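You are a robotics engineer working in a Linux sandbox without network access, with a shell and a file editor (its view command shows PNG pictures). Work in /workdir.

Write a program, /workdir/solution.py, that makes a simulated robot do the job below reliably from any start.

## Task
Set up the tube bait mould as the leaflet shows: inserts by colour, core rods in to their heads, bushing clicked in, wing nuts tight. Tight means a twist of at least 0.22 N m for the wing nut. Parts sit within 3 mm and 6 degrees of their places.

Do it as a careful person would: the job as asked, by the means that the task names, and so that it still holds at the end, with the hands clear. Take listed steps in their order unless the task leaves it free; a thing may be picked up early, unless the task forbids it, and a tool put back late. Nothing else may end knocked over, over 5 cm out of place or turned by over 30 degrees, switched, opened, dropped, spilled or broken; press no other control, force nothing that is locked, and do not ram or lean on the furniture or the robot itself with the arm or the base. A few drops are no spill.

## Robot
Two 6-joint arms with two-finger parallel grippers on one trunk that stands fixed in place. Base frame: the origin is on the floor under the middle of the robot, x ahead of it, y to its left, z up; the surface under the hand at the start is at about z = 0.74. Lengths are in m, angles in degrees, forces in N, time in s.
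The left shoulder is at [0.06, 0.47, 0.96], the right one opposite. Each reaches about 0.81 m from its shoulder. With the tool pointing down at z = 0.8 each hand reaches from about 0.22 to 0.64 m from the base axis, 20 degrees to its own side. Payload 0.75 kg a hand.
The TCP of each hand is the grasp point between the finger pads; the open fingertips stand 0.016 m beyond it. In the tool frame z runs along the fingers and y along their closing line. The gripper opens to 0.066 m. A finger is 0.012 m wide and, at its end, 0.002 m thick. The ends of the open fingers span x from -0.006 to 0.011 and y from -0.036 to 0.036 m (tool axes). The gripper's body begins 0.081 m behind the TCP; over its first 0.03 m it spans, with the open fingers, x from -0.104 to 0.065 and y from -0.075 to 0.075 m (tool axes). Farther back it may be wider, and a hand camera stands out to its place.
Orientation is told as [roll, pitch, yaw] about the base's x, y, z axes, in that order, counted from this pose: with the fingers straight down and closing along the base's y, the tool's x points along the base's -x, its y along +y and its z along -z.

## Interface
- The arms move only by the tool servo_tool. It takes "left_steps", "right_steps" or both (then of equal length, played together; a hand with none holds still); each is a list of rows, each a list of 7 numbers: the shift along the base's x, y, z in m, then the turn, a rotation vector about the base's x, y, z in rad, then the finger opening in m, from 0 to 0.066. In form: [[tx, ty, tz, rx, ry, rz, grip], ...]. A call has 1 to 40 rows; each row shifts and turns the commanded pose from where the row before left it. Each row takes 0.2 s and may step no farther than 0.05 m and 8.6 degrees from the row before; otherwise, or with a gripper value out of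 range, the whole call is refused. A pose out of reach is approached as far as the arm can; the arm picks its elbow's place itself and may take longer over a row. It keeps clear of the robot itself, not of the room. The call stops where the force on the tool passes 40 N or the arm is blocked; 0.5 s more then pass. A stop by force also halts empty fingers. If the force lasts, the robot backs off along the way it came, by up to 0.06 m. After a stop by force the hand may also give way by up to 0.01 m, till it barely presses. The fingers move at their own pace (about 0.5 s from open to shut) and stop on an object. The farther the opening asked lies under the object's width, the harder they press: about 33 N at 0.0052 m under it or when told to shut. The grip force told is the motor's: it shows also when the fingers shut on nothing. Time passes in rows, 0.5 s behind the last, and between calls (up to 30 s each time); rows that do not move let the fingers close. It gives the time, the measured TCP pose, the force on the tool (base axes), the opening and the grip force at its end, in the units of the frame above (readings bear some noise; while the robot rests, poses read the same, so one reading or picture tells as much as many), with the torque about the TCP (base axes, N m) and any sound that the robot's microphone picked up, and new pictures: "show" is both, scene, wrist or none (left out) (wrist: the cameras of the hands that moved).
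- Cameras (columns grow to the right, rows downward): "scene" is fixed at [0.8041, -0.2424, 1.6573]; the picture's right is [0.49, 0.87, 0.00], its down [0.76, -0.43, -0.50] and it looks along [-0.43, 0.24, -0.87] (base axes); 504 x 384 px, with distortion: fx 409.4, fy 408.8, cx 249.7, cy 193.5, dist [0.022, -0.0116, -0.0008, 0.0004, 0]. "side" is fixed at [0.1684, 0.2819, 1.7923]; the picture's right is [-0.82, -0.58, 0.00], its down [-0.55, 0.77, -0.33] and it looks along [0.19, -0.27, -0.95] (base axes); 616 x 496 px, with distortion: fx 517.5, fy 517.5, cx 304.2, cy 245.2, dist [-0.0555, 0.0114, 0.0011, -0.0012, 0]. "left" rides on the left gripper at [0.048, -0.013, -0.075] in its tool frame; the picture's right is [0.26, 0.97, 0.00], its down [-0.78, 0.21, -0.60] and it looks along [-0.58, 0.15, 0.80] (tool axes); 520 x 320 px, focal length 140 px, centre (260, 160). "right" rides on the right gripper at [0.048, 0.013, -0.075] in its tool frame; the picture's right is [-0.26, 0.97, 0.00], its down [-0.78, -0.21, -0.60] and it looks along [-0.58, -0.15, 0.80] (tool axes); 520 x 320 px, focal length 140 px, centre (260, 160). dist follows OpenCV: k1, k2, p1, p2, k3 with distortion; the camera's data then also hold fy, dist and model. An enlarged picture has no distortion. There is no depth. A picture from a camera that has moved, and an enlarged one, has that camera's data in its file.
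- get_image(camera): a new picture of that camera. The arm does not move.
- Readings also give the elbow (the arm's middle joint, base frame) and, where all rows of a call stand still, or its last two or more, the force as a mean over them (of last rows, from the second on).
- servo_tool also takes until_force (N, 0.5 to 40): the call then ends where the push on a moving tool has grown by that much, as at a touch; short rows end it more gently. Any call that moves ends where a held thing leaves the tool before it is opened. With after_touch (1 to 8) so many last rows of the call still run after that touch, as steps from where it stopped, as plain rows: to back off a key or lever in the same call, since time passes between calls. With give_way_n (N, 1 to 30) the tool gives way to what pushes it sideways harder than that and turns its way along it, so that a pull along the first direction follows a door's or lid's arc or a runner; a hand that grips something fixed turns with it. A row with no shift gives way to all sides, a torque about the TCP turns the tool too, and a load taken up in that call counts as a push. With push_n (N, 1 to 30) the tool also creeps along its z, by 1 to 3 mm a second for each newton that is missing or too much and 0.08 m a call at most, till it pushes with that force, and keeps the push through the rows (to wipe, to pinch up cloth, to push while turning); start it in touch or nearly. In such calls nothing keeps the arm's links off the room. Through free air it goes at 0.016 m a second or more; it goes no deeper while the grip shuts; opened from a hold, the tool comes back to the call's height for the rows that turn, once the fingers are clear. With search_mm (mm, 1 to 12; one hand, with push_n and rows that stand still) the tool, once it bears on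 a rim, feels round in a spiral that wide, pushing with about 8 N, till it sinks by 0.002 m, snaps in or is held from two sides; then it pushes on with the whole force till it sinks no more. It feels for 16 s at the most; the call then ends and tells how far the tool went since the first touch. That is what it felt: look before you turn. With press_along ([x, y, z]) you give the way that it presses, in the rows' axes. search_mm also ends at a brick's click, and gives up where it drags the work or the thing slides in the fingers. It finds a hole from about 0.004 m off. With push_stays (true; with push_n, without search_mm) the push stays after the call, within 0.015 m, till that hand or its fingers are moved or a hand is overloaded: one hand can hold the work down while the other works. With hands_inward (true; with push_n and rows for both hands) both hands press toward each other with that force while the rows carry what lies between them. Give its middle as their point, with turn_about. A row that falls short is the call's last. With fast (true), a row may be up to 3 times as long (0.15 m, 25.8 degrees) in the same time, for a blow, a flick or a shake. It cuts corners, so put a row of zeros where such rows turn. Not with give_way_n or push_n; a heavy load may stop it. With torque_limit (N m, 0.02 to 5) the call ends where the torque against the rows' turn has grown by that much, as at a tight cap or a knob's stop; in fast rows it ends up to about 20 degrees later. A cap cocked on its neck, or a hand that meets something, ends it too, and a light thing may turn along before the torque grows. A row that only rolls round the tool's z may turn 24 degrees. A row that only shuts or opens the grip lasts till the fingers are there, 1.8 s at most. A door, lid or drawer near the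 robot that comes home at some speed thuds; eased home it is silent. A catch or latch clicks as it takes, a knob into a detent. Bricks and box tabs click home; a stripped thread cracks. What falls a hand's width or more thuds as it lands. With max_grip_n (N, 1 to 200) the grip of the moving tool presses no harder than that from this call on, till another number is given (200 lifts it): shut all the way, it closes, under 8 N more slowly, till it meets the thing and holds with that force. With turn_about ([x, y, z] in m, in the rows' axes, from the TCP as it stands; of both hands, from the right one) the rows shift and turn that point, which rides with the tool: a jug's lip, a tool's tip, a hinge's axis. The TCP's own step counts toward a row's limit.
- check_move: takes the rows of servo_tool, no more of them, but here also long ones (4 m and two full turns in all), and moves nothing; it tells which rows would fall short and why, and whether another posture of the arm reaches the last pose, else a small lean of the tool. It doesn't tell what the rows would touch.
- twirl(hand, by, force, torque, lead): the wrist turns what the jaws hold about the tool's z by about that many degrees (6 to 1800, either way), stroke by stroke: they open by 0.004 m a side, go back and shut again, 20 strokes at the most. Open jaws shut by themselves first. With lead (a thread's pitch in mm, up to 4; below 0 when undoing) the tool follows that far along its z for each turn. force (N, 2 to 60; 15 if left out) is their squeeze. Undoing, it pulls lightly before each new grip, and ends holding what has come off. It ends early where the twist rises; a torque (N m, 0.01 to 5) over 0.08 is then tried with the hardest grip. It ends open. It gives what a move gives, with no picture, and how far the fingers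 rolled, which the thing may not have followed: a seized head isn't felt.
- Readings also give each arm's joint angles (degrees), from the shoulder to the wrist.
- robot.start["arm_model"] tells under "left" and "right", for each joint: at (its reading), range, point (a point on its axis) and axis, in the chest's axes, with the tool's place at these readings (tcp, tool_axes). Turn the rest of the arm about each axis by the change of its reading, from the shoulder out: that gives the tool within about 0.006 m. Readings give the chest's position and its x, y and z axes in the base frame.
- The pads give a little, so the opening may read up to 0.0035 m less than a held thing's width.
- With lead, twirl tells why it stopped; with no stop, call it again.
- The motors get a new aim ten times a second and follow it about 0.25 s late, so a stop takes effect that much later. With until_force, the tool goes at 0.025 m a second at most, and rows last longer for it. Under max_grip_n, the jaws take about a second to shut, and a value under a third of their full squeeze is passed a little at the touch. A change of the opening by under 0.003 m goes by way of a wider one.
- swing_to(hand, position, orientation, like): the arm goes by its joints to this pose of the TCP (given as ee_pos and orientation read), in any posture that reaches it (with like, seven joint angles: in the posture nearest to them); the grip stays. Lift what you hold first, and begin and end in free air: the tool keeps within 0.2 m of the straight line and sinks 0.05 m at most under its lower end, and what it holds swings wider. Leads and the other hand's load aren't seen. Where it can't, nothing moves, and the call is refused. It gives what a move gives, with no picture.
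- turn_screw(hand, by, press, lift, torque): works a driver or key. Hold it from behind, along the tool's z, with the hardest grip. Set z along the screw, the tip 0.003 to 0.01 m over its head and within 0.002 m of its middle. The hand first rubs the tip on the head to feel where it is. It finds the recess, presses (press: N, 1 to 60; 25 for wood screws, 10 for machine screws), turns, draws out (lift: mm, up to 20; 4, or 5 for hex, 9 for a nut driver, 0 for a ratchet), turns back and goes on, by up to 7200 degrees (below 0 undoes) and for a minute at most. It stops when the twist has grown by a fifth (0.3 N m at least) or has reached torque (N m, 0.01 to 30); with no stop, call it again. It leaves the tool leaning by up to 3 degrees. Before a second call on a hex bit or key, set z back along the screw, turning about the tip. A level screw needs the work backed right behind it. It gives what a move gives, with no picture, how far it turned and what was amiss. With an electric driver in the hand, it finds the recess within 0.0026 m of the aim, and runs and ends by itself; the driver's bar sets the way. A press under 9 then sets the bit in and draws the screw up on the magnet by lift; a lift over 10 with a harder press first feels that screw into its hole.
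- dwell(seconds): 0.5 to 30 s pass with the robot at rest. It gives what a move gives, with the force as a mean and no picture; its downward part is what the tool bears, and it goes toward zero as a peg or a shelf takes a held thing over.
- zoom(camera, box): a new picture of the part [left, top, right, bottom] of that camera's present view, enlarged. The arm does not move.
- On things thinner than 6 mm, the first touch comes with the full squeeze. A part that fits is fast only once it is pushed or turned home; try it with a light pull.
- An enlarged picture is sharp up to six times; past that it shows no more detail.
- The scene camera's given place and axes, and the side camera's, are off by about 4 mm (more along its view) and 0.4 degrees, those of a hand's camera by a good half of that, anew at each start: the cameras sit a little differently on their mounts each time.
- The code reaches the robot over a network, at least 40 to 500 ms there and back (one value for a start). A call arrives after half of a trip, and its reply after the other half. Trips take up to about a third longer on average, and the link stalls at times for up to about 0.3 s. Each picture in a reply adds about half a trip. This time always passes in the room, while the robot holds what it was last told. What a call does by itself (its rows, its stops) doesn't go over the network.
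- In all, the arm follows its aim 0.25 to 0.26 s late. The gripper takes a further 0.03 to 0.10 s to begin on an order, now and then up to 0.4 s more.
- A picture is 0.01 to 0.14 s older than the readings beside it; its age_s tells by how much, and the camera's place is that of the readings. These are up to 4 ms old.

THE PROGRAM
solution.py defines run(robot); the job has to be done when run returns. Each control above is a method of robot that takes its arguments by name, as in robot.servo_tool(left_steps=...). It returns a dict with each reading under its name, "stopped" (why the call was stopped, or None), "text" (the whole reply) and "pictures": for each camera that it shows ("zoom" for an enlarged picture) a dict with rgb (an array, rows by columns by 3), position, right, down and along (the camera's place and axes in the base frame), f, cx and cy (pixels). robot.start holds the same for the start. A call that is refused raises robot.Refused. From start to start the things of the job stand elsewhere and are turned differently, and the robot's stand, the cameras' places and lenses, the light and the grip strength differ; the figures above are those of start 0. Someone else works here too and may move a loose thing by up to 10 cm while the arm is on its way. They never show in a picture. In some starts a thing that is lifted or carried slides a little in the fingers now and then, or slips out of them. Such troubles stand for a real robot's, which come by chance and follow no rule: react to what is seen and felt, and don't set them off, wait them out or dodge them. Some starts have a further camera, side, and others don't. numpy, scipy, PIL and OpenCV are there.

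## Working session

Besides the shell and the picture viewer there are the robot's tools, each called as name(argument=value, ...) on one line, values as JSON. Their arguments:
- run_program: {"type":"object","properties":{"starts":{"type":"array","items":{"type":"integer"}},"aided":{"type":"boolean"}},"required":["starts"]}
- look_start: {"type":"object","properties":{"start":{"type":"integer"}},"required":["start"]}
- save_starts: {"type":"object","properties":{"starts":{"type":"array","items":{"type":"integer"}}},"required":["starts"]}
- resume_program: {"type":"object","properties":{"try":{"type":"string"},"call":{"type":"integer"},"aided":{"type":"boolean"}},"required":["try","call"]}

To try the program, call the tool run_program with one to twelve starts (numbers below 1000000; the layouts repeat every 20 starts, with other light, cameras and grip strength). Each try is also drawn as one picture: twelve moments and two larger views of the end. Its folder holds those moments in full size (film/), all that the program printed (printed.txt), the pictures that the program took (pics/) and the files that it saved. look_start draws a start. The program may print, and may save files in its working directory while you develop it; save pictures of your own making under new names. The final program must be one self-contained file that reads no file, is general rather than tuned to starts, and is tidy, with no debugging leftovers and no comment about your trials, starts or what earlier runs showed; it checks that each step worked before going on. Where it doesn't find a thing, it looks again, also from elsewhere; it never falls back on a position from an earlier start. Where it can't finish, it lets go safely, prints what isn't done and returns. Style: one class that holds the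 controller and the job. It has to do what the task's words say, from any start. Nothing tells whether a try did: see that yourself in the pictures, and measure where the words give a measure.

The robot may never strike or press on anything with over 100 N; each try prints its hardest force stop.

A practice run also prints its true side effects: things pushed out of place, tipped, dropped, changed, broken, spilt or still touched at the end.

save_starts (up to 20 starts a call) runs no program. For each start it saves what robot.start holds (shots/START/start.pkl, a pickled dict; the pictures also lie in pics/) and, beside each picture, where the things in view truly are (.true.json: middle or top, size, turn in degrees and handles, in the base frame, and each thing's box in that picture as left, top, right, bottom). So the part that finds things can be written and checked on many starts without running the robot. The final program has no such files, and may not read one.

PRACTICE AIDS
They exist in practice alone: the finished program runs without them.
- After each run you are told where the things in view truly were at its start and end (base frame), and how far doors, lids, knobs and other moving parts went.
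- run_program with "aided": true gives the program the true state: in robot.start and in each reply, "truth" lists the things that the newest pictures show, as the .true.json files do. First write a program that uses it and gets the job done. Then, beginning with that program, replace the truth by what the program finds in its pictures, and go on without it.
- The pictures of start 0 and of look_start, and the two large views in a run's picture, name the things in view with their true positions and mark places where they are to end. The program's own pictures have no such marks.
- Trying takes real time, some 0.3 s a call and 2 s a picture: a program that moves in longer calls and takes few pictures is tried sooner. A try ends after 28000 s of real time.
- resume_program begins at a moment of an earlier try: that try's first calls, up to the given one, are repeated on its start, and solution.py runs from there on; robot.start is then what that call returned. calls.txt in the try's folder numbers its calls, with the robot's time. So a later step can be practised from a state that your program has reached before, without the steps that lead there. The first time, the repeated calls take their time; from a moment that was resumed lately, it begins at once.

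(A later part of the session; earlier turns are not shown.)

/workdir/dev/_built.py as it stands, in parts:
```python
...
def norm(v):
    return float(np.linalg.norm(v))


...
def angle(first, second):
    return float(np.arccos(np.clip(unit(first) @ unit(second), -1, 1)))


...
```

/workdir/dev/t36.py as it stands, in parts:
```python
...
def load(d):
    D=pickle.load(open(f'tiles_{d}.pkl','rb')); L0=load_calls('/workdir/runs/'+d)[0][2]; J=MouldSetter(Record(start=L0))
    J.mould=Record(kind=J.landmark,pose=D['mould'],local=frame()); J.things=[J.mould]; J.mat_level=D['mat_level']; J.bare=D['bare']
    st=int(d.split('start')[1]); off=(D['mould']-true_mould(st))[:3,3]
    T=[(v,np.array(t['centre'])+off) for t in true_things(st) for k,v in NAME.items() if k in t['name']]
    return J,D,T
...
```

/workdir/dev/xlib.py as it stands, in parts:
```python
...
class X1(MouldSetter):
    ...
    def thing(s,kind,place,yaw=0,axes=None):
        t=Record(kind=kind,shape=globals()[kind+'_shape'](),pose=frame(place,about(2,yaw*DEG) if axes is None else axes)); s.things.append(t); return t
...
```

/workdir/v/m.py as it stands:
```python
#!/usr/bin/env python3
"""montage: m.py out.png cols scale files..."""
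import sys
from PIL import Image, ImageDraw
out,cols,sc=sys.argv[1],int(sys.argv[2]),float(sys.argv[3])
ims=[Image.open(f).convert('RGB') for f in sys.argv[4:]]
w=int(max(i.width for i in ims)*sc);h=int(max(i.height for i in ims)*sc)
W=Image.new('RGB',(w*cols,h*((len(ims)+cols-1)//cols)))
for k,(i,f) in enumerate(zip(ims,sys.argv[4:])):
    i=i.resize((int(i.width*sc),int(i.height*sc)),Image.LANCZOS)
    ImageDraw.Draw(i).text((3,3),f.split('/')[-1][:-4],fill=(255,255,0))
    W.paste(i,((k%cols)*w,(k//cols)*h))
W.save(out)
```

```bash
cd /workdir/runs; python - <<'E'
import glob,re,collections,numpy as np
S=collections.defaultdict(list); F=[]
for d in sorted(glob.glob('03[1-4]_*')):
    L=[l for l in open(d+'/log.txt') if 'stops so far' not in l]; ctx='stock'
    for i,l in enumerate(L):
        if ' sink ' in l or 'pressed' in l: ctx='seat'
        elif ' LAY ' in l: ctx='lay'
        elif 'PICK' in l or 'DONE' in l: ctx='other'
        m=re.search(r'examine (\w+) (\w+) ([-\d.]+)>([-\d.]+)>([-\d.]+) n(\d+)',l)
        if m:
            if m[2]=='True': S[m[1],ctx].append(float(m[5]))
            else: F.append((d,ctx,l.strip()[:150]))
for k in sorted(S): v=np.sort(S[k]); print(k,len(v),v[:6],np.median(v))
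for f in F: print(*f)
E
grep -h REVIEW 03[34]_*/log.txt | cut -c1-130 | head -30
```

```text
('bushing', 'lay') 3 [0.67 0.68 0.71] 0.68
('bushing', 'other') 1 [0.71] 0.71
('bushing', 'seat') 38 [0.6  0.62 0.65 0.66 0.66 0.68] 0.7
('bushing', 'stock') 24 [0.62 0.63 0.64 0.64 0.65 0.66] 0.675
('insert', 'lay') 46 [0.67 0.67 0.68 0.68 0.68 0.7 ] 0.76
('insert', 'other') 5 [0.61 0.66 0.67 0.73 0.74] 0.67
('insert', 'seat') 108 [0.63 0.64 0.66 0.66 0.66 0.66] 0.73
('insert', 'stock') 120 [0.63 0.65 0.66 0.66 0.67 0.67] 0.74
('lid', 'seat') 20 [0.8  0.8  0.81 0.81 0.81 0.83] 0.84
('lid', 'stock') 25 [0.76 0.8  0.81 0.82 0.82 0.82] 0.83
('nut', 'lay') 19 [0.67 0.67 0.71 0.71 0.72 0.72] 0.73
('nut', 'seat') 38 [0.69 0.72 0.73 0.73 0.73 0.74] 0.76
('nut', 'stock') 48 [0.67 0.7  0.7  0.71 0.71 0.71] 0.74
('pin', 'lay') 1 [0.72] 0.72
('pin', 'other') 4 [0.74 0.75 0.76 0.78] 0.755
('pin', 'seat') 44 [0.63 0.64 0.66 0.67 0.68 0.68] 0.725
('pin', 'stock') 50 [0.61 0.62 0.64 0.66 0.66 0.67] 0.74
('rod', 'lay') 28 [0.64 0.64 0.64 0.65 0.66 0.66] 0.695
('rod', 'other') 5 [0.67 0.68 0.72 0.74 0.76] 0.72
('rod', 'seat') 110 [0.61 0.61 0.62 0.62 0.62 0.64] 0.71
('rod', 'stock') 120 [0.62 0.63 0.64 0.64 0.69 0.69] 0.74
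('washer', 'lay') 5 [0.71 0.75 0.78 0.79 0.79] 0.78
('washer', 'seat') 38 [0.69 0.69 0.7  0.7  0.71 0.72] 0.76
('washer', 'stock') 46 [0.67 0.67 0.68 0.7  0.71 0.71] 0.76
031_start101 stock [234] examine pin False 0.73>0.00>0.55 n9 [690.6 -33.9 741.9] moved [0. 0. 0.] z [-0.79  0.05  0.61] tint [0.29 0.26]
031_start101 stock [250] examine pin False 0.55>0.40>0.47 n13 [690.6 -33.9 741.9] moved [0. 0. 0.] z [-0.79  0.05  0.61] tint [0.29 0.26]
031_start101 stock [267] examine pin False 0.47>0.41>0.52 n13 [690.6 -33.9 741.9] moved [0. 0. 0.] z [-0.79  0.05  0.61] tint [0.29 0.26]
031_start101 stock [281] examine pin False 0.52>0.41>0.47 n13 [690.6 -33.9 741.9] moved [0. 0. 0.] z [-0.79  0.05  0.61] tint [0.29 0.26]
031_start101 stock [297] examine pin False 0.73>0.34>0.48 n11 [635.4 122.2 752. ] moved [0. 0. 0.] z [-0.27 -0.96 -0.01] tint [0.04 0.04]
031_start101 stock [301] examine pin False 0.71>0.28>0.45 n8 [627.   92.1 751.1] moved [0. 0. 0.] z [-0.28 -0.96  0.  ] tint [0.04 0.04]
031_start101 stock [305] examine pin False 0.70>0.05>0.27 n11 [696.   37.9 749. ] moved [0. 0. 0.] z [-0.23 -0.97 -0.01] tint [0.03 0.04]
031_start101 stock [309] examine pin False 0.47>0.11>0.55 n8 [690.6 -33.9 741.9] moved [0. 0. 0.] z [-0.79  0.05  0.61] tint [0.29 0.26]
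031_start101 stock [325] examine pin False 0.55>0.40>0.51 n13 [690.6 -33.9 741.9] moved [0. 0. 0.] z [-0.79  0.05  0.61] tint [0.29 0.26]
031_start101 stock [339] examine pin False 0.65>0.33>0.54 n13 [684.7 -12.6 755.3] moved [0. 0. 0.] z [-0.02 -1.    0.  ] tint [0.04 0.05]
031_start101 stock [343] examine pin False 0.65>0.01>0.33 n12 [685.5  13.3 756. ] moved [0. 0. 0.] z [-0.07 -1.    0.01] tint [0.04 0.05]
031_start101 stock [348] examine pin False 0.64>0.18>0.44 n14 [649.3  92.5 759.9] moved [0. 0. 0.] z [-0.25 -0.97  0.  ] tint [0.04 0.04]
031_start101 stock [360] examine pin False 0.66>0.25>0.41 n14 [672.3 -43.9 760.9] moved [0. 0. 0.] z [ 0.83 -0.23 -0.51] tint [0.17 0.14]
031_start101 stock [380] examine pin False 0.71>0.34>0.49 n14 [640.   74.7 763.8] moved [0. 0. 0.] z [-0.02 -0.01  1.  ] tint [0.04 0.04]
031_start101 stock [384] examine pin False 0.70>0.19>0.39 n15 [685.1 -29.3 762.2] moved [0. 0. 0.] z [-0.04 -1.    0.  ] tint [0.05 0.05]
031_start101 stock [388] examine pin False 0.41>0.25>0.44 n13 [672.3 -43.9 760.9] moved [0. 0. 0.] z [ 0.83 -0.23 -0.51] tint [0.17 0.14]
031_start101 stock [408] examine pin False 0.71>0.36>0.49 n13 [640.9  74.  761.9] moved [0. 0. 0.] z [-0.02 -0.01  1.  ] tint [0.04 0.04]
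031_start101 stock [412] examine pin False 0.44>0.24>0.44 n14 [672.3 -43.9 760.9] moved [0. 0. 0.] z [ 0.83 -0.23 -0.51] tint [0.17 0.14]
031_start104 stock [217] examine pin False 0.68>0.43>0.45 n13 [ 546.8 -189.3  786.1] moved [0. 0. 0.] z [-0.01 -1.    0.01] tint [0.19 0.26]
031_start104 stock [221] examine pin False 0.66>0.46>0.56 n11 [667.9 -45.9 749.5] moved [0. 0. 0.] z [-0.04 -1.   -0.01] tint [0.04 0.04]
031_start104 stock [225] examine pin False 0.66>0.42>0.48 n11 [671.3  -6.8 742.1] moved [0. 0. 0.] z [-0.05 -1.    0.01] tint [0.04 0.04]
031_start104 stock [229] examine pin False 0.65>0.37>0.45 n9 [ 548.2 -154.   783.5] moved [0. 0. 0.] z [-0. -1.  0.] tint [0.19 0.26]
031_start104 stock [234] examine pin False 0.65>0.23>0.33 n11 [303.8 409.2 757.3] moved [0. 0. 0.] z [ 0.04 -0.01  1.  ] tint [0.02 0.04]
031_start104 stock [238] examine pin False 0.64>0.12>0.28 n7 [712.4  51.3 752.9] moved [0. 0. 0.] z [-0.77 -0.63 -0.  ] tint [0.03 0.03]
031_start104 stock [242] examine pin False 0.64>0.45>0.47 n8 [677.1 138.4 755.6] moved [0. 0. 0.] z [-0.3  -0.95 -0.  ] tint [0.01 0.02]
031_start104 stock [370] examine pin False 0.72>0.00>0.00 n12 [443.2  32.2 747. ] moved [0. 0. 0.] z [-0.01 -1.    0.01] tint [-0. -0.]
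031_start104 stock [374] examine pin False 0.71>0.36>0.41 n12 [300.1 393.  741. ] moved [0. 0. 0.] z [-0.   -1.    0.01] tint [-0.02  0.04]
031_start104 stock [379] examine pin False 0.69>0.34>0.49 n13 [ 544.5 -280.2  750.6] moved [0. 0. 0.] z [-1. -0. -0.] tint [0.02 0.03]
031_start104 stock [384] examine pin False 0.68>0.21>0.43 n12 [447.  206.7 761.5] moved [0. 0. 0.] z [-0.   -0.01  1.  ] tint [0.1  0.13]
031_start104 stock [390] examine pin False 0.67>0.00>0.00 n13 [443.   -1.7 746.2] moved [0. 0. 0.] z [ 0.01 -1.   -0.02] tint [-0. -0.]
031_start104 stock [394] examine pin False 0.65>0.47>0.49 n11 [658.8 -53.4 769.8] moved [0. 0. 0.] z [-0.03 -1.   -0.01] tint [0.04 0.04]
031_start104 stock [398] examine pin False 0.65>0.17>0.47 n7 [560.2 447.9 760.5] moved [0. 0. 0.] z [0.01 0.04 1.  ] tint [-0.    0.07]
031_start104 stock [403] examine pin False 0.64>0.35>0.50 n13 [ 544.7 -241.8  752.3] moved [0. 0. 0.] z [-1.    0.01 -0.  ] tint [0.01 0.04]
031_start104 stock [410] examine pin False 0.63>0.25>0.45 n13 [474.7 159.4 764.3] moved [0. 0. 0.] z [-0.   -0.01  1.  ] tint [-0.05  0.05]
031_start104 stock [508] examine pin False 0.67>0.00>0.29 n12 [299.2 393.7 740.9] moved [0. 0. 0.] z [-0. -1.  0.] tint [-0.01  0.03]
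031_start104 stock [513] examine pin False 0.67>0.33>0.55 n14 [ 539.6 -213.3  752.2] moved [0. 0. 0.] z [-1.   -0.01 -0.01] tint [0.02 0.06]
031_start104 stock [517] examine pin False 0.67>0.38>0.52 n13 [ 544.6 -176.   739. ] moved [0. 0. 0.] z [-1.    0.01 -0.  ] tint [0.02 0.05]
031_start104 stock [521] examine pin False 0.67>0.32>0.56 n14 [ 541.9 -253.5  747.3] moved [0. 0. 0.] z [-1.  0.  0.] tint [0.   0.06]
031_start104 stock [525] examine pin False 0.66>0.36>0.45 n13 [ 541.1 -136.1  747.9] moved [0. 0. 0.] z [-1.  0. -0.] tint [0.03 0.05]
031_start104 stock [530] examine pin False 0.66>0.22>0.27 n11 [430.1 401.3 762.2] moved [0. 0. 0.] z [ 0.01 -0.04  1.  ] tint [-0.08  0.07]
031_start104 stock [536] examine pin False 0.66>0.00>0.00 n14 [497.1 108.4 743.2] moved [0. 0. 0.] z [-1. -0. -0.] tint [-0.02 -0.02]
031_start104 stock [542] examine pin False 0.66>0.00>0.00 n14 [448.4  65.  747.7] moved [0. 0. 0.] z [ 0.02 -1.    0.  ] tint [-0. -0.]
031_start104 stock [546] examine pin False 0.61>0.46>0.51 n11 [673.9 137.6 765.3] moved [0. 0. 0.] z [-0.31 -0.95 -0.01] tint [0.01 0.02]
031_start104 stock [645] examine pin False 0.67>0.25>0.52 n14 [ 544.5 -253.1  749.2] moved [0. 0. 0.] z [-1.    0.    0.01] tint [0.02 0.07]
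031_start104 stock [652] examine pin False 0.67>0.06>0.27 n13 [446.8  94.3 747.2] moved [0. 0. 0.] z [ 0.02 -1.    0.  ] tint [-0.01 -0.01]
031_start104 stock [658] examine pin False 0.67>0.00>0.00 n11 [446.8  33.6 747.7] moved [0. 0. 0.] z [ 0.02 -1.    0.01] tint [-0. -0.]
031_start104 stock [662] examine pin False 0.66>0.00>0.29 n12 [297.7 392.9 739.4] moved [0. 0. 0.] z [-0.   -1.    0.01] tint [-0.01  0.03]
031_start104 stock [668] examine pin False 0.65>0.00>0.00 n11 [446.9   2.  745.3] moved [0. 0. 0.] z [ 0.01 -1.    0.02] tint [-0.01 -0.  ]
031_start104 stock [672] examine pin False 0.65>0.26>0.39 n11 [668.3 -44.8 749.7] moved [0. 0. 0.] z [-0.07 -1.    0.02] tint [0.04 0.04]
031_start104 stock [677] examine pin False 0.65>0.41>0.50 n13 [ 572.7 -265.2  749.1] moved [0. 0. 0.] z [-0.   -1.   -0.01] tint [-0.06  0.07]
031_start104 stock [682] examine pin False 0.65>0.21>0.29 n11 [431.  403.  755.8] moved [0. 0. 0.] z [ 0.01 -0.01  1.  ] tint [-0.08  0.07]
031_start104 stock [687] examine pin False 0.64>0.00>0.54 n5 [ 540.7 -212.7  755.6] moved [0. 0. 0.] z [-1.    0.01 -0.  ] tint [0.03 0.06]
031_start106 stock [289] examine rod False 0.67>0.44>0.44 n11 [537.2 100.  748.9] moved [0. 0. 0.] z [-1.   -0.02 -0.05] tint [-0.07  0.03]
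031_start106 stock [301] examine rod False 0.62>0.36>0.40 n12 [517.7  99.4 745.1] moved [0. 0. 0.] z [-1.   -0.02 -0.05] tint [-0.07  0.03]
031_start106 stock [305] examine rod False 0.60>0.39>0.49 n13 [584.6 395.1 755.7] moved [0. 0. 0.] z [-1.   -0.05 -0.05] tint [0.15 0.1 ]
031_start108 stock [223] examine pin False 0.72>0.00>0.24 n12 [390.5 -12.8 744.8] moved [0. 0. 0.] z [ 0.01 -1.    0.  ] tint [-0.03 -0.02]
031_start108 stock [354] examine pin False 0.71>0.21>0.38 n13 [390.9 -12.5 744.4] moved [0. 0. 0.] z [ 0.01 -1.    0.  ] tint [-0.03 -0.02]
031_start108 stock [358] examine pin False 0.71>0.34>0.57 n11 [699.5 117.  766.7] moved [0. 0. 0.] z [-0.01  0.01  1.  ] tint [0.02 0.02]
031_start108 stock [362] examine pin False 0.71>0.09>0.33 n11 [656.6  87.1 755.8] moved [0. 0. 0.] z [-0.01 -0.01  1.  ] tint [0.01 0.02]
031_start108 stock [368] examine pin False 0.71>0.17>0.17 n12 [391.2  18.1 743.2] moved [0. 0. 0.] z [-0. -1. -0.] tint [-0.03 -0.01]
031_start110 seat [760] examine bushing False 0.68>0.60>0.60 n11 [466.4   3.7 791.1] moved [0. 0. 0.] z [ 0.01 -0.01  1.  ] tint [0.45 0.46]
031_start113 stock [308] examine pin False 0.72>0.31>0.49 n11 [ 491.1 -322.3  782.2] moved [0. 0. 0.] z [-0.01 -1.   -0.  ] tint [0.01 0.15]
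031_start113 stock [312] examine pin False 0.71>0.54>0.54 n7 [ 497.9 -285.7  765.2] moved [0. 0. 0.] z [ 0.02 -1.    0.  ] tint [0.03 0.17]
031_start113 stock [318] examine pin False 0.71>0.05>0.28 n11 [389.2 -11.  744.6] moved [0. 0. 0.] z [ 0. -1.  0.] tint [-0.2  -0.04]
031_start113 stock [322] examine pin False 0.70>0.55>0.55 n7 [ 457.1 -242.   754.9] moved [0. 0. 0.] z [-0.01 -1.   -0.01] tint [0.08 0.17]
031_start113 stock [327] examine pin False 0.70>0.24>0.47 n11 [447.6 397.1 754.7] moved [0. 0. 0.] z [0.   0.02 1.  ] tint [-0.03  0.05]
031_start113 stock [332] examine pin False 0.69>0.40>0.49 n9 [ 456.8 -282.1  755.2] moved [0. 0. 0.] z [-0.   -1.   -0.01] tint [0.03 0.16]
031_start113 stock [342] examine pin False 0.67>0.00>0.17 n14 [388.9 -41.4 745.8] moved [0. 0. 0.] z [ 0.02 -1.    0.  ] tint [-0.13 -0.  ]
031_start113 stock [465] examine pin False 0.73>0.19>0.40 n12 [342.2 153.4 766.4] moved [0. 0. 0.] z [-0.01 -0.01  1.  ] tint [0.04 0.06]
031_start116 stock [210] examine insert False 0.82>0.09>0.30 n18 [ 340.1 -241.3  758.3] moved [0. 0. 0.] z [-0.01 -0.    1.  ] tint [ 0.1  -0.42]
031_start116 stock [239] examine pin False 0.74>0.13>0.36 n15 [665.   76.4 757. ] moved [0. 0. 0.] z [-0.01 -0.01  1.  ] tint [0.05 0.05]
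031_start116 stock [365] examine pin False 0.75>0.21>0.43 n12 [345.2 149.  769.9] moved [0. 0. 0.] z [-0.01 -0.01  1.  ] tint [-0.01  0.07]
031_start116 stock [383] examine pin False 0.67>0.29>0.46 n13 [343.  151.4 765.5] moved [0. 0. 0.] z [-0.02 -0.    1.  ] tint [0.03 0.08]
031_start116 stock [389] examine pin False 0.66>0.39>0.47 n14 [389.4  43.1 785.8] moved [0. 0. 0.] z [-0.04 -1.   -0.  ] tint [0. 0.]
031_start116 stock [393] examine pin False 0.61>0.33>0.46 n14 [441.6 207.  754. ] moved [0. 0. 0.] z [-0. -1. -0.] tint [-0.04  0.07]
031_start116 stock [399] examine pin False 0.60>0.36>0.36 n12 [449.2 103.4 780.5] moved [0. 0. 0.] z [-1.    0.02  0.01] tint [-0.03  0.07]
031_start116 stock [403] examine pin False 0.59>0.51>0.51 n13 [440.1 249.6 756.3] moved [0. 0. 0.] z [ 0.01 -1.    0.01] tint [-0.03  0.06]
031_start116 stock [409] examine pin False 0.57>0.34>0.45 n13 [405.  100.4 743.2] moved [0. 0. 0.] z [ 1. -0.  0.] tint [-0.04  0.07]
031_start116 stock [415] examine pin False 0.56>0.00>0.38 n12 [474.5  39.8 782.7] moved [0. 0. 0.] z [-0.01 -1.    0.  ] tint [0.02 0.01]
031_start116 stock [421] examine pin False 0.53>0.29>0.55 n13 [381.6 -29.5 794.1] moved [0. 0. 0.] z [ 0.01 -1.    0.  ] tint [0.   0.01]
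031_start116 stock [425] examine pin False 0.51>0.22>0.34 n11 [249.1 291.7 746.4] moved [0. 0. 0.] z [-0.01 -1.    0.01] tint [-0.01  0.08]
031_start117 stock [243] examine insert False 0.64>0.25>0.30 n18 [517.8 155.  750.7] moved [0. 0. 0.] z [-0.49  0.87  0.02] tint [0.37 0.43]
031_start117 stock [248] examine insert False 0.63>0.32>0.50 n18 [ 509.6 -280.1  752.5] moved [0. 0. 0.] z [-1.   -0.01 -0.02] tint [0.23 0.25]
031_start117 stock [252] examine insert False 0.62>0.40>0.51 n15 [ 508.3 -242.   757.5] moved [0. 0. 0.] z [-1.   -0.01 -0.02] tint [0.3  0.27]
031_start117 stock [257] examine insert False 0.59>0.18>0.32 n16 [384.6 154.9 789.3] moved [0. 0. 0.] z [-0.    0.01 -1.  ] tint [0.26 0.26]
031_start117 stock [261] examine insert False 0.58>0.39>0.42 n14 [685.6 452.9 750.1] moved [0. 0. 0.] z [0.03 1.   0.  ] tint [0.58 0.85]
033_start123 stock [193] examine insert False 0.84>0.07>0.34 n18 [ 357.5 -182.8  759.9] moved [0. 0. 0.] z [-0.01 -0.01  1.  ] tint [0.81 0.03]
033_start123 stock [236] examine pin False 0.75>0.53>0.53 n5 [367.7 523.5 755.3] moved [0. 0. 0.] z [0. 0. 1.] tint [0.13 0.08]
033_start123 seat [497] examine insert False 0.70>0.58>0.58 n16 [458.8 102.6 775. ] moved [0. 0. 0.] z [0. 0. 1.] tint [-0.3   0.35]
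033_start123 seat [919] examine lid False 0.82>0.00>0.43 n13 [485.7 102.6 797.8] moved [0. 0. 0.] z [0. 0. 1.] tint [-0.01 -0.01]
033_start124 stock [223] examine pin False 0.66>0.13>0.13 n12 [444.8  24.1 743.1] moved [0. 0. 0.] z [ 0.01 -1.    0.01] tint [ 0.   -0.01]
033_start124 stock [227] examine pin False 0.65>0.37>0.44 n10 [667.5 -48.2 755.6] moved [0. 0. 0.] z [-0.06 -1.    0.  ] tint [0.03 0.02]
033_start124 stock [231] examine pin False 0.64>0.44>0.52 n11 [670.2 -13.9 752.2] moved [0. 0. 0.] z [-0.07 -1.    0.01] tint [0.03 0.02]
033_start124 stock [235] examine pin False 0.61>0.00>0.32 n10 [302.2 353.5 739.9] moved [0. 0. 0.] z [-0.01 -1.    0.01] tint [-0.01  0.02]
033_start124 stock [241] examine pin False 0.61>0.00>0.00 n12 [507.1 112.3 747. ] moved [0. 0. 0.] z [-1. -0. -0.] tint [-0.01 -0.02]
033_start124 stock [246] examine pin False 0.60>0.37>0.50 n13 [ 544.  -242.3  753.9] moved [0. 0. 0.] z [-1. -0. -0.] tint [0.   0.03]
033_start124 stock [250] examine pin False 0.59>0.35>0.56 n14 [ 542.7 -280.4  752.5] moved [0. 0. 0.] z [-1. -0. -0.] tint [0.01 0.02]
033_start124 stock [254] examine pin False 0.59>0.50>0.54 n13 [ 516.8 -190.8  758.1] moved [0. 0. 0.] z [ 0.02 -1.   -0.02] tint [0.32 0.28]
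033_start124 stock [258] examine pin False 0.59>0.39>0.50 n11 [668.5 -77.7 749.7] moved [0. 0. 0.] z [-0.06 -1.    0.  ] tint [0.03 0.02]
033_start124 stock [363] examine pin False 0.70>0.24>0.37 n12 [303.  397.4 745.5] moved [0. 0. 0.] z [ 0.01 -0.01  1.  ] tint [-0.01  0.04]
033_start124 stock [369] examine pin False 0.68>0.00>0.00 n12 [496.6  79.1 738.9] moved [0. 0. 0.] z [-1. -0. -0.] tint [-0.01 -0.02]
033_start124 stock [375] examine pin False 0.67>0.00>0.00 n12 [495.9 110.8 742.3] moved [0. 0. 0.] z [-1.   -0.01 -0.  ] tint [-0.01 -0.02]
033_start124 stock [381] examine pin False 0.67>0.00>0.00 n10 [447.6  97.5 746.2] moved [0. 0. 0.] z [ 0.02 -1.    0.  ] tint [-0.01 -0.  ]
033_start124 stock [385] examine pin False 0.66>0.19>0.43 n12 [445.2 213.5 763. ] moved [0. 0. 0.] z [0.   0.01 1.  ] tint [0.13 0.08]
033_start124 stock [391] examine pin False 0.66>0.00>0.28 n13 [447.6  67.2 747.1] moved [0. 0. 0.] z [ 0.02 -1.    0.  ] tint [-0.01 -0.  ]
033_start124 stock [395] examine pin False 0.65>0.23>0.37 n12 [302.7 360.9 758. ] moved [0. 0. 0.] z [-0.01  0.    1.  ] tint [-0.01  0.  ]
033_start124 stock [399] examine pin False 0.63>0.34>0.34 n9 [667.3 -36.3 757.4] moved [0. 0. 0.] z [-0.03 -1.    0.01] tint [0.03 0.03]
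033_start126 stock [194] examine insert False 0.62>0.44>0.44 n16 [ 540.9 -327.9  770.4] moved [0. 0. 0.] z [ 1. -0.  0.] tint [0.17 0.19]
033_start126 stock [198] examine insert False 0.58>0.50>0.50 n18 [ 544.3 -287.8  764.6] moved [0. 0. 0.] z [ 1.   -0.    0.01] tint [0.2 0.2]
033_start126 stock [202] examine insert False 0.55>0.45>0.53 n18 [ 574.7 -290.5  781.9] moved [0. 0. 0.] z [ 1.   -0.    0.05] tint [0.2  0.21]
033_start126 stock [206] examine insert False 0.54>0.28>0.43 n18 [ 497.6 -157.9  753. ] moved [0. 0. 0.] z [-0.01  0.01 -1.  ] tint [0.43 0.48]
033_start126 stock [210] examine insert False 0.52>0.33>0.58 n18 [ 595.3 -323.5  753.2] moved [0. 0. 0.] z [-0.03  0.01 -1.  ] tint [0.18 0.2 ]
033_start126 stock [215] examine insert False 0.51>0.17>0.33 n18 [461.6 323.2 751.5] moved [0. 0. 0.] z [0.57 0.82 0.  ] tint [0.28 0.33]
033_start131 seat [792] examine bushing False 0.66>0.60>0.60 n11 [564.7  -1.7 791.3] moved [0. 0. 0.] z [-0.   -0.01  1.  ] tint [0.46 0.48]
033_start135 stock [191] examine insert False 0.64>0.40>0.60 n15 [ 501.3 -323.4  763.5] moved [0. 0. 0.] z [-1.    0.01 -0.02] tint [0.28 0.25]
033_start135 stock [195] examine insert False 0.62>0.40>0.58 n17 [ 500.4 -213.9  773.9] moved [0. 0. 0.] z [-1.    0.02 -0.01] tint [0.33 0.29]
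033_start135 stock [199] examine insert False 0.62>0.46>0.58 n18 [ 502.1 -290.3  760.8] moved [0. 0. 0.] z [-1.    0.01 -0.02] tint [0.29 0.27]
034_start142 stock [187] examine rod False 0.67>0.35>0.35 n15 [524.4  45.2 748. ] moved [0. 0. 0.] z [ 1.    0.01 -0.06] tint [-0.02 -0.02]
034_start142 stock [192] examine rod False 0.61>0.17>0.30 n14 [233.2 457.1 758.6] moved [0. 0. 0.] z [ 1.   -0.01 -0.06] tint [0.04 0.02]
034_start142 stock [196] examine rod False 0.56>0.00>0.54 n12 [530.3 272.2 739.4] moved [0. 0. 0.] z [ 0.04  1.   -0.06] tint [-0.08  0.05]
034_start142 stock [200] examine rod False 0.55>0.39>0.52 n13 [529.5 321.3 744. ] moved [0. 0. 0.] z [ 0.07 -1.   -0.05] tint [-0.09  0.06]
034_start142 stock [205] examine rod False 0.53>0.31>0.40 n13 [ 594.8 -337.2  757.1] moved [0. 0. 0.] z [0.99 0.15 0.  ] tint [0.01 0.04]
034_start142 stock [210] examine rod False 0.53>0.33>0.44 n13 [245.5 288.2 758.2] moved [0. 0. 0.] z [-1.   -0.07 -0.05] tint [0.03 0.01]
034_start142 stock [259] examine pin False 0.71>0.00>0.17 n13 [487.8 -33.4 742. ] moved [0. 0. 0.] z [ 0.01 -1.   -0.  ] tint [-0.01 -0.02]
034_start142 stock [265] examine pin False 0.67>0.15>0.19 n11 [487.2  28.6 740.7] moved [0. 0. 0.] z [ 0.01 -1.    0.01] tint [-0.01 -0.01]
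034_start142 other [450] examine insert False 0.78>0.06>0.33 n11 [ 357.1 -173.1  759.2] moved [0. 0. 0.] z [-0.02  0.    1.  ] tint [-0.29  0.34]
034_start143 stock [220] examine pin False 0.67>0.51>0.51 n11 [660.3  36.3 749.3] moved [0. 0. 0.] z [-0.06 -1.    0.01] tint [0.02 0.03]
034_start143 stock [224] examine pin False 0.64>0.36>0.42 n12 [664.4 201.8 766.8] moved [0. 0. 0.] z [-0.3  -0.95 -0.  ] tint [0.01 0.01]
034_start143 stock [230] examine pin False 0.62>0.00>0.00 n11 [501.2 165.8 742.9] moved [0. 0. 0.] z [-1.   -0.01 -0.  ] tint [-0.01 -0.02]
034_start143 stock [235] examine pin False 0.60>0.54>0.54 n8 [ 511.  -216.4  756.9] moved [0. 0. 0.] z [-0.   -1.   -0.01] tint [0.31 0.27]
034_start143 stock [239] examine pin False 0.60>0.38>0.47 n13 [ 516.3 -101.3  748.4] moved [0. 0. 0.] z [ 0.02 -1.    0.  ] tint [-0.06  0.05]
034_start143 stock [246] examine pin False 0.60>0.00>0.00 n11 [499.4 134.2 747.4] moved [0. 0. 0.] z [-1.   -0.   -0.01] tint [-0.02 -0.02]
034_start143 stock [251] examine pin False 0.59>0.53>0.53 n11 [ 512.7 -174.   750.3] moved [0. 0. 0.] z [ 0.01 -1.   -0.  ] tint [0.33 0.29]
034_start143 stock [255] examine pin False 0.59>0.46>0.54 n11 [659.5 -12.7 746.4] moved [0. 0. 0.] z [-0.04 -1.    0.01] tint [0.02 0.03]
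034_start143 stock [260] examine pin False 0.58>0.31>0.35 n12 [671.8 228.4 769.4] moved [0. 0. 0.] z [-0.3  -0.95 -0.01] tint [0.01 0.02]
034_start143 stock [280] examine pin False 0.78>0.00>0.00 n13 [519.7 188.  775. ] moved [0. 0. 0.] z [-0.01 -0.02  1.  ] tint [-0.02 -0.02]
034_start143 stock [370] examine pin False 0.74>0.00>0.00 n10 [435.5 115.  752.4] moved [0. 0. 0.] z [-0.02 -1.   -0.  ] tint [-0.02 -0.02]
034_start143 stock [376] examine pin False 0.71>0.12>0.12 n11 [434.   53.3 746.9] moved [0. 0. 0.] z [-0.04 -1.    0.01] tint [-0.03 -0.02]
034_start143 stock [380] examine pin False 0.69>0.47>0.50 n9 [669.6 202.3 756.9] moved [0. 0. 0.] z [-0.29 -0.96  0.  ] tint [0.01 0.02]
034_start143 stock [386] examine pin False 0.67>0.36>0.40 n14 [458.3  42.  782.3] moved [0. 0. 0.] z [-1.   -0.01 -0.  ] tint [-0.02 -0.02]
034_start143 stock [390] examine pin False 0.65>0.40>0.40 n8 [660.8  20.8 746.3] moved [0. 0. 0.] z [-0.06 -1.    0.01] tint [0.02 0.03]
034_start143 stock [394] examine pin False 0.61>0.27>0.33 n9 [660.1  48.1 751.3] moved [0. 0. 0.] z [-0.03 -1.   -0.01] tint [0.02 0.03]
034_start143 stock [398] examine pin False 0.57>0.43>0.43 n11 [659.2 -13.  747.5] moved [0. 0. 0.] z [-0.05 -1.    0.  ] tint [0.02 0.03]
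034_start143 stock [403] examine pin False 0.57>0.58>0.58 n11 [ 552.7 -219.7  764.4] moved [0. 0. 0.] z [ 0.   -1.   -0.01] tint [0.27 0.26]
034_start143 stock [408] examine pin False 0.56>0.25>0.33 n12 [297.7 440.8 756.3] moved [0. 0. 0.] z [-0.07 -0.    1.  ] tint [0.01 0.05]
034_start143 stock [437] examine pin False 0.75>0.15>0.27 n11 [451.7  18.6 776.9] moved [0. 0. 0.] z [ 0.01 -0.    1.  ] tint [-0.03 -0.02]
034_start143 stock [516] examine pin False 0.71>0.00>0.00 n11 [435.7  58.7 751.3] moved [0. 0. 0.] z [-0.01 -1.   -0.  ] tint [-0.03 -0.02]
034_start143 stock [521] examine pin False 0.68>0.28>0.32 n12 [297.8 457.8 754.4] moved [0. 0. 0.] z [ 0.01 -0.    1.  ] tint [0.02 0.04]
034_start143 stock [525] examine pin False 0.67>0.49>0.51 n8 [668.9 202.6 758.9] moved [0. 0. 0.] z [-0.28 -0.96 -0.  ] tint [0.01 0.02]
034_start143 stock [529] examine pin False 0.67>0.00>0.37 n14 [564.3 393.9 751.2] moved [0. 0. 0.] z [-0.01 -0.04  1.  ] tint [-0.04  0.01]
034_start143 seat [782] examine insert False 0.75>0.58>0.58 n16 [458.2 103.4 775.1] moved [0. 0. 0.] z [0. 0. 1.] tint [-0.31  0.35]
034_start143 seat [908] examine insert False 0.53>0.38>0.47 n18 [457.6 115.6 787.1] moved [0. 0. 0.] z [ 0.01 -0.   -1.  ] tint [-0.01  0.27]
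034_start143 seat [922] examine insert False 0.80>0.58>0.58 n15 [457.8 102.6 776.1] moved [0. 0. 0.] z [-0. -0.  1.] tint [-0.25  0.3 ]
034_start143 seat [1021] examine insert False 0.60>0.28>0.39 n15 [452.  116.1 801.1] moved [0. 0. 0.] z [ 1.   -0.04  0.02] tint [-0.03  0.28]
034_start145 stock [210] examine bushing False 0.63>0.59>0.59 n11 [375.2   7.4 763.6] moved [0. 0. 0.] z [0. 0. 1.] tint [0.06 0.05]
034_start145 stock [215] examine bushing False 0.53>0.23>0.31 n18 [574.7 202.4 743.7] moved [0. 0. 0.] z [-0.    0.02 -1.  ] tint [0.3  0.32]
034_start145 stock [220] examine bushing False 0.50>0.00>0.00 n18 [ 392.2 -143.   779.3] moved [0. 0. 0.] z [-0.03 -1.    0.01] tint [-0.34  0.36]
034_start145 other [486] examine insert False 0.66>0.12>0.33 n14 [ 327.2 -271.9  759.2] moved [0. 0. 0.] z [-0.   -0.01  1.  ] tint [-0.42 -0.34]
034_start147 stock [195] examine insert False 0.81>0.39>0.39 n15 [ 299.5 -374.4  748.4] moved [0. 0. 0.] z [-0.01 -0.    1.  ] tint [0.46 0.44]
034_start154 seat [1133] examine nut False 0.75>0.21>0.37 n18 [536.7  87.4 812.7] moved [0. 0. 0.] z [0. 0. 1.] tint [0.41 0.49]
034_start159 stock [189] examine insert False 0.82>0.08>0.24 n18 [ 344.3 -282.   759. ] moved [0. 0. 0.] z [-0. -0.  1.] tint [0.62 0.02]
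034_start159 stock [231] examine pin False 0.73>0.22>0.42 n13 [391.1 154.7 768.1] moved [0. 0. 0.] z [0.01 0.   1.  ] tint [-0.01  0.06]
034_start159 stock [237] examine pin False 0.65>0.00>0.35 n12 [470.9  87.  758.1] moved [0. 0. 0.] z [0.   0.01 1.  ] tint [-0.04 -0.03]
[623] REVIEW [1, 1, 1, 1, 1, 1, 1, 1, 1, 1, 1, 1] [0.76, 0.66, 0.77, 0.81, 0.59, 0.63, 0.54, 0.64, 0.69, 0.71, 0.69, 0.68] [0.3, 0
[767] REVIEW [1, 1, 1, 1, 1] [0.76, 0.8, 0.79, 0.82, 0.83] [0.6, 0.5, 0.5, 0.3, 0.3]
[856] REVIEW [1, 1, 1, 1, 1, 1, 1, 1, 1, 1, 1, 1] [0.69, 0.74, 0.7, 0.69, 0.62, 0.5, 0.53, 0.68, 0.66, 0.62, 0.62, 0.6] [0.2, 0.5,
[887] REVIEW [1, 1, 1, 1, 1, 1, 1, 1, 1, 1, 1, 1] [0.78, 0.72, 0.71, 0.75, 0.61, 0.57, 0.61, 0.65, 0.68, 0.7, 0.76, 0.82] [0.2, 0.
[1039] REVIEW [1, 1, 1, 1, 1] [0.71, 0.72, 0.67, 0.66, 0.74] [0.3, 0.4, 0.6, 0.8, 0.9]
[769] REVIEW [1, 1, 1, 1, 1, 1, 1, 1, 1, 1, 1, 1] [0.73, 0.72, 0.63, 0.75, 0.62, 0.57, 0.54, 0.73, 0.65, 0.71, 0.74, 0.79] [0.3, 0
[955] REVIEW [1, 1, 1, 1, 1] [0.75, 0.59, 0.72, 0.64, 0.72] [0.8, 0.5, 0.5, 0.7, 0.4]
[790] REVIEW [0, 1, 1, 1, 1, 1, 1, 1, 1, 1, 1, 1] [0.74, 0.54, 0.66, 0.72, 0.62, 0.57, 0.58, 0.77, 0.64, 0.73, 0.67, 0.79] [1.0, 0
[951] REVIEW [1, 1, 1, 1, 1] [0.8, 0.82, 0.83, 0.78, 0.82] [0.4, 0.7, 0.5, 0.6, 0.7]
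[702] REVIEW [1, 1, 1, 1, 1, 1, 1, 1, 1, 1, 1, 1] [0.78, 0.73, 0.65, 0.77, 0.61, 0.59, 0.56, 0.78, 0.66, 0.65, 0.7, 0.8] [0.4, 0.1
[894] REVIEW [1, 0, 1, 1, 1] [0.79, 0.5, 0.72, 0.72, 0.74] [1.0, 0.6, 0.6, 0.4, 0.2]
[642] REVIEW [1, 1, 1, 1, 1, 1, 1, 1, 1, 1, 1, 1] [0.76, 0.68, 0.78, 0.71, 0.64, 0.62, 0.52, 0.62, 0.67, 0.58, 0.71, 0.7] [0.4, 0.
[804] REVIEW [1, 1, 1, 1, 1] [0.79, 0.78, 0.82, 0.79, 0.77] [0.5, 0.7, 0.6, 0.4, 0.7]
[609] REVIEW [1, 1, 1, 1, 1, 1, 1, 1, 1, 1, 1, 1] [0.78, 0.69, 0.73, 0.8, 0.6, 0.64, 0.53, 0.64, 0.7, 0.68, 0.68, 0.71] [0.2, 0.3,
[761] REVIEW [1, 1, 1, 1, 1] [0.8, 0.81, 0.83, 0.79, 0.83] [0.4, 0.3, 0.9, 0.4, 0.3]
[768] REVIEW [1, 1, 1, 1, 1, 1, 1, 1, 1, 1, 1, 1] [0.78, 0.73, 0.7, 0.78, 0.63, 0.55, 0.61, 0.65, 0.65, 0.76, 0.67, 0.81] [0.1, 0.
[963] REVIEW [1, 1, 1, 1, 1] [0.69, 0.73, 0.71, 0.75, 0.79] [0.3, 0.2, 0.6, 0.6, 0.6]
[770] REVIEW [1, 1, 1, 1, 1, 0, 1, 1, 1, 1, 1, 1] [0.76, 0.7, 0.66, 0.73, 0.6, 0.6, 0.54, 0.61, 0.63, 0.71, 0.67, 0.76] [0.1, 0.2,
[935] REVIEW [1, 1, 1, 1, 1] [0.71, 0.73, 0.71, 0.71, 0.76] [0.9, 0.7, 0.8, 0.6, 0.6]
[694] REVIEW [1, 1, 1, 1, 1, 1, 1, 1, 1, 1, 1, 1] [0.81, 0.7, 0.7, 0.75, 0.62, 0.58, 0.57, 0.64, 0.67, 0.8, 0.64, 0.78] [0.0, 0.3,
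[835] REVIEW [1, 1, 1, 1, 1] [0.61, 0.73, 0.61, 0.6, 0.74] [0.7, 0.6, 0.4, 0.6, 0.2]
[836] REVIEW [1, 1, 1, 1, 1, 1, 1, 1, 1, 1, 1, 1] [0.77, 0.71, 0.65, 0.74, 0.56, 0.57, 0.61, 0.77, 0.67, 0.72, 0.71, 0.78] [0.6, 0
[989] REVIEW [1, 1, 1, 1, 1] [0.77, 0.78, 0.79, 0.77, 0.77] [0.8, 0.9, 0.8, 0.9, 0.9]
[716] REVIEW [1, 1, 1, 1, 1, 0, 1, 1, 1, 1, 1, 1] [0.79, 0.73, 0.66, 0.76, 0.64, 0.58, 0.57, 0.67, 0.69, 0.73, 0.75, 0.8] [0.3, 0.
[945] REVIEW [1, 1, 1, 0, 1] [0.78, 0.67, 0.76, 0.75, 0.77] [0.6, 0.6, 0.7, 1.0, 0.9]
[670] REVIEW [1, 1, 1, 1, 1, 1, 1, 1, 1, 1, 1, 1] [0.8, 0.72, 0.71, 0.75, 0.66, 0.57, 0.63, 0.77, 0.68, 0.72, 0.67, 0.81] [0.4, 0.
[816] REVIEW [1, 1, 1, 1, 1] [0.74, 0.74, 0.69, 0.68, 0.71] [0.6, 0.2, 0.9, 0.6, 0.6]
[652] REVIEW [1, 1, 1, 1, 1, 1, 0, 1, 1, 1, 1, 1] [0.73, 0.64, 0.68, 0.8, 0.61, 0.53, 0.5, 0.74, 0.7, 0.65, 0.69, 0.7] [0.6, 0.6, 
[802] REVIEW [1, 1, 1, 1, 1] [0.79, 0.79, 0.83, 0.79, 0.84] [0.5, 0.4, 0.3, 0.2, 0.4]
```

```bash
cd /workdir/runs/034_start154/o; ls | grep -E '^12(09|13|17)'; cd /workdir; python v/m.py v/a.png 2 1.5 runs/034_start154/o/1209_ex_nut.jpg runs/034_start154/o/1213_ex_nut.jpg runs/034_start154/o/1190_ex_nut.jpg runs/034_start154/o/1148_ex_nut.jpg
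```

```text
1209_ex_nut.jpg
1213_ex_nut.jpg
1217_ex_nut.jpg
```

View /workdir/v/a.png

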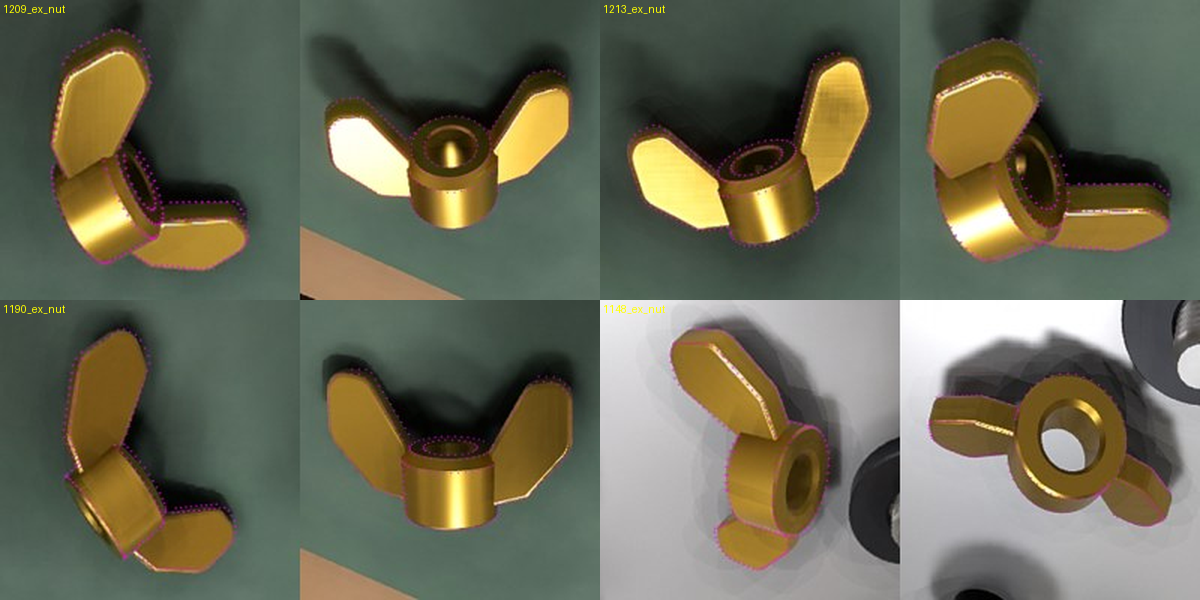

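```bash
cd /workdir/runs; python - <<'E'
import glob,re,collections,numpy as np,pickle,os
S=collections.defaultdict(list)
for d in sorted(glob.glob('03[1-4]_*')):
    for l in open(d+'/log.txt'):
        m=re.search(r'examine (\w+) True .* tint \[\s*([-\d.]+)\s+([-\d.]+)\s*\]',l)
        if m: S[m[1]].append(np.hypot(float(m[2]),float(m[3])))
for k in S: v=np.sort(S[k]); print(k,len(v),v[:4].round(2),v[-4:].round(2))
E
cd /workdir/dev; python - <<'E'
from harness import *
import glob
R=[]
for d in sorted(glob.glob('/workdir/runs/03[1-4]_*')):
    c=sorted((int(f.rsplit('_',1)[1][:-4]),f) for f in glob.glob(d+'/ck_*.pkl'))
    if not c: continue
    S=[s for s in pickle.load(open(c[0][1],'rb'))['steps'] if s.tints]
    R.append([[norm(np.median(s.tints,0)),norm(s.thing.tint),angle(np.median(s.tints,0),s.thing.tint)/DEG] for s in S])
R=np.array(R); print('dot',R[...,0].min(0).round(2),R[...,0].max(0).round(2)); print('thing',R[...,1].min(0).round(2),R[...,1].max(0).round(2)); r=R[...,1]/R[...,0]; print('ratio',r.min(0).round(2),r.max(0).round(2)); print('angle',R[...,2].max(0).round())
E
```

```text
lid 45 [0.01 0.01 0.01 0.01] [0.04 0.06 0.06 0.06]
rod 263 [0. 0. 0. 0.] [0.21 0.21 0.22 0.23]
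nut 105 [0.36 0.46 0.47 0.47] [0.71 0.71 0.71 0.71]
insert 279 [0.24 0.36 0.36 0.39] [0.83 0.83 0.84 0.86]
bushing 66 [0.51 0.53 0.54 0.54] [0.72 0.73 0.74 0.74]
pin 99 [0. 0. 0. 0.] [0.23 0.24 0.39 0.39]
washer 89 [0.02 0.02 0.02 0.02] [0.1  0.11 0.12 0.22]
dot [0.49 0.44 0.28 0.37 0.27] [0.66 0.59 0.4  0.54 0.39]
thing [0.57 0.57 0.44 0.55 0.4 ] [0.84 0.79 0.55 0.81 0.55]
ratio [1.15 1.19 1.2  1.14 1.2 ] [1.48 1.54 1.74 1.58 1.68]
angle [ 3.  4.  7.  6. 14.]
```

```bash
cd /workdir/runs; python - <<'E'
import glob,re,numpy as np
for d in sorted(glob.glob('03[1-4]_*')):
    for l in open(d+'/log.txt'):
        m=re.search(r'examine (\w+) True .* tint \[\s*([-\d.]+)\s+([-\d.]+)\s*\]',l)
        if m:
            t=np.hypot(float(m[2]),float(m[3]))
            if (m[1] in('pin','rod','washer') and t>.19) or (m[1] in('insert','nut') and t<.4): print(d,l.strip()[:150])
E
```

```text
031_start101 [207] examine insert True 0.77>0.73>0.73 n2 [ 359.7 -224.3  759.3] moved [-0.6 -0.9  1.1] z [-0.02  0.    1.  ] tint [ 0.07 -0.39]
031_start101 [221] examine pin True 0.74>0.17>0.73 n8 [690.6 -33.9 741.9] moved [-13.5   4.8  -8.1] z [-0.79  0.05  0.61] tint [0.29 0.26]
031_start101 [352] examine pin True 0.63>0.14>0.71 n8 [673.8 -47.6 756.3] moved [-7.9 -5.9 -3.9] z [ 0.77 -0.27 -0.58] tint [0.29 0.26]
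031_start101 [356] examine pin True 0.71>0.66>0.66 n4 [672.3 -43.9 760.9] moved [-1.6  3.7  4.6] z [ 0.83 -0.23 -0.51] tint [0.17 0.14]
031_start106 [1114] examine nut True 0.74>0.72>0.72 n2 [405.2 -15.2 759.6] moved [ 0.2  0.6 -1.6] z [-0.01  0.    1.  ] tint [0.21 0.29]
031_start113 [336] examine pin True 0.68>0.38>0.73 n2 [541.6 -90.6 767.4] moved [ 0.1 -0.  11. ] z [-0.01 -0.    1.  ] tint [-0.23 -0.02]
031_start113 [509] examine pin True 0.73>0.71>0.71 n3 [396.4 -83.6 777.8] moved [ 0.4  0.6 -0.2] z [0.   0.02 1.  ] tint [-0.21 -0.09]
031_start113 [745] examine rod True 0.73>0.74>0.74 n2 [406.5  57.  776.2] moved [-0.3  0.3 -0.8] z [ 1. -0.  0.] tint [-0.18 -0.08]
031_start113 [771] examine rod True 0.74>0.70>0.70 n4 [406.7  28.8 777.2] moved [ 0.  -0.   0.1] z [ 1.   -0.01  0.02] tint [-0.19 -0.08]
031_start113 [803] examine rod True 0.74>0.74>0.74 n2 [406.6   1.3 776.6] moved [-0.1  0.4 -0.5] z [ 1.   -0.    0.01] tint [-0.2  -0.08]
031_start113 [832] examine rod True 0.73>0.68>0.68 n4 [406.8 -27.9 778.2] moved [ 0.1 -0.7  1.1] z [ 1.   -0.03  0.04] tint [-0.21 -0.09]
031_start113 [860] examine rod True 0.74>0.69>0.69 n4 [406.7 -54.9 776.6] moved [-0.1  0.3 -0.6] z [ 1.   -0.01  0.01] tint [-0.19 -0.09]
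031_start113 [982] examine washer True 0.76>0.79>0.79 n2 [431.4 -84.2 792.4] moved [0.3 0.5 0.3] z [-0.    0.01  1.  ] tint [-0.2 -0.1]
031_start116 [224] examine insert True 0.86>0.78>0.78 n2 [ 390.6 -207.9  759. ] moved [-0.3 -0.2  1.2] z [-0.01 -0.    1.  ] tint [ 0.1  -0.38]
031_start116 [429] examine pin True 0.74>0.74>0.74 n2 [591.3 232.3 756.4] moved [ 0.1  0.7 -0.3] z [-0.01 -0.    1.  ] tint [0.2  0.13]
031_start116 [675] examine insert True 0.78>0.67>0.67 n10 [408.5 -58.9 775.3] moved [-0.2 -0.1  0.4] z [-0.01  0.    1.  ] tint [ 0.09 -0.35]
033_start123 [249] examine pin True 0.65>0.71>0.71 n3 [367.9 525.  754.9] moved [ 0.6  2.9 -3.5] z [ 0.01 -0.    1.  ] tint [0.2  0.12]
033_start123 [521] examine insert True 0.74>0.63>0.63 n15 [459.  102.2 774.7] moved [-0.2  0.3  1.6] z [ 0.   -0.01  1.  ] tint [-0.24  0.27]
033_start129 [462] examine insert True 0.67>0.76>0.76 n2 [511.   49.4 775.6] moved [ 0.2 -0.2  0.4] z [ 0.   -0.02  1.  ] tint [-0.26  0.3 ]
034_start143 [533] examine pin True 0.67>0.66>0.66 n3 [367.  525.6 755.1] moved [ 1.2  3.6 -4.4] z [0.   0.02 1.  ] tint [0.19 0.13]
034_start145 [479] examine insert True 0.76>0.75>0.75 n2 [464.7  51.8 775.4] moved [ 0.2 -0.4  0.3] z [ 0.   -0.02  1.  ] tint [-0.25  0.31]
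034_start159 [658] examine insert True 0.67>0.61>0.61 n17 [408.1 -54.1 775.5] moved [-0.   0.3  0.2] z [-0.01  0.01  1.  ] tint [ 0.01 -0.24]
```

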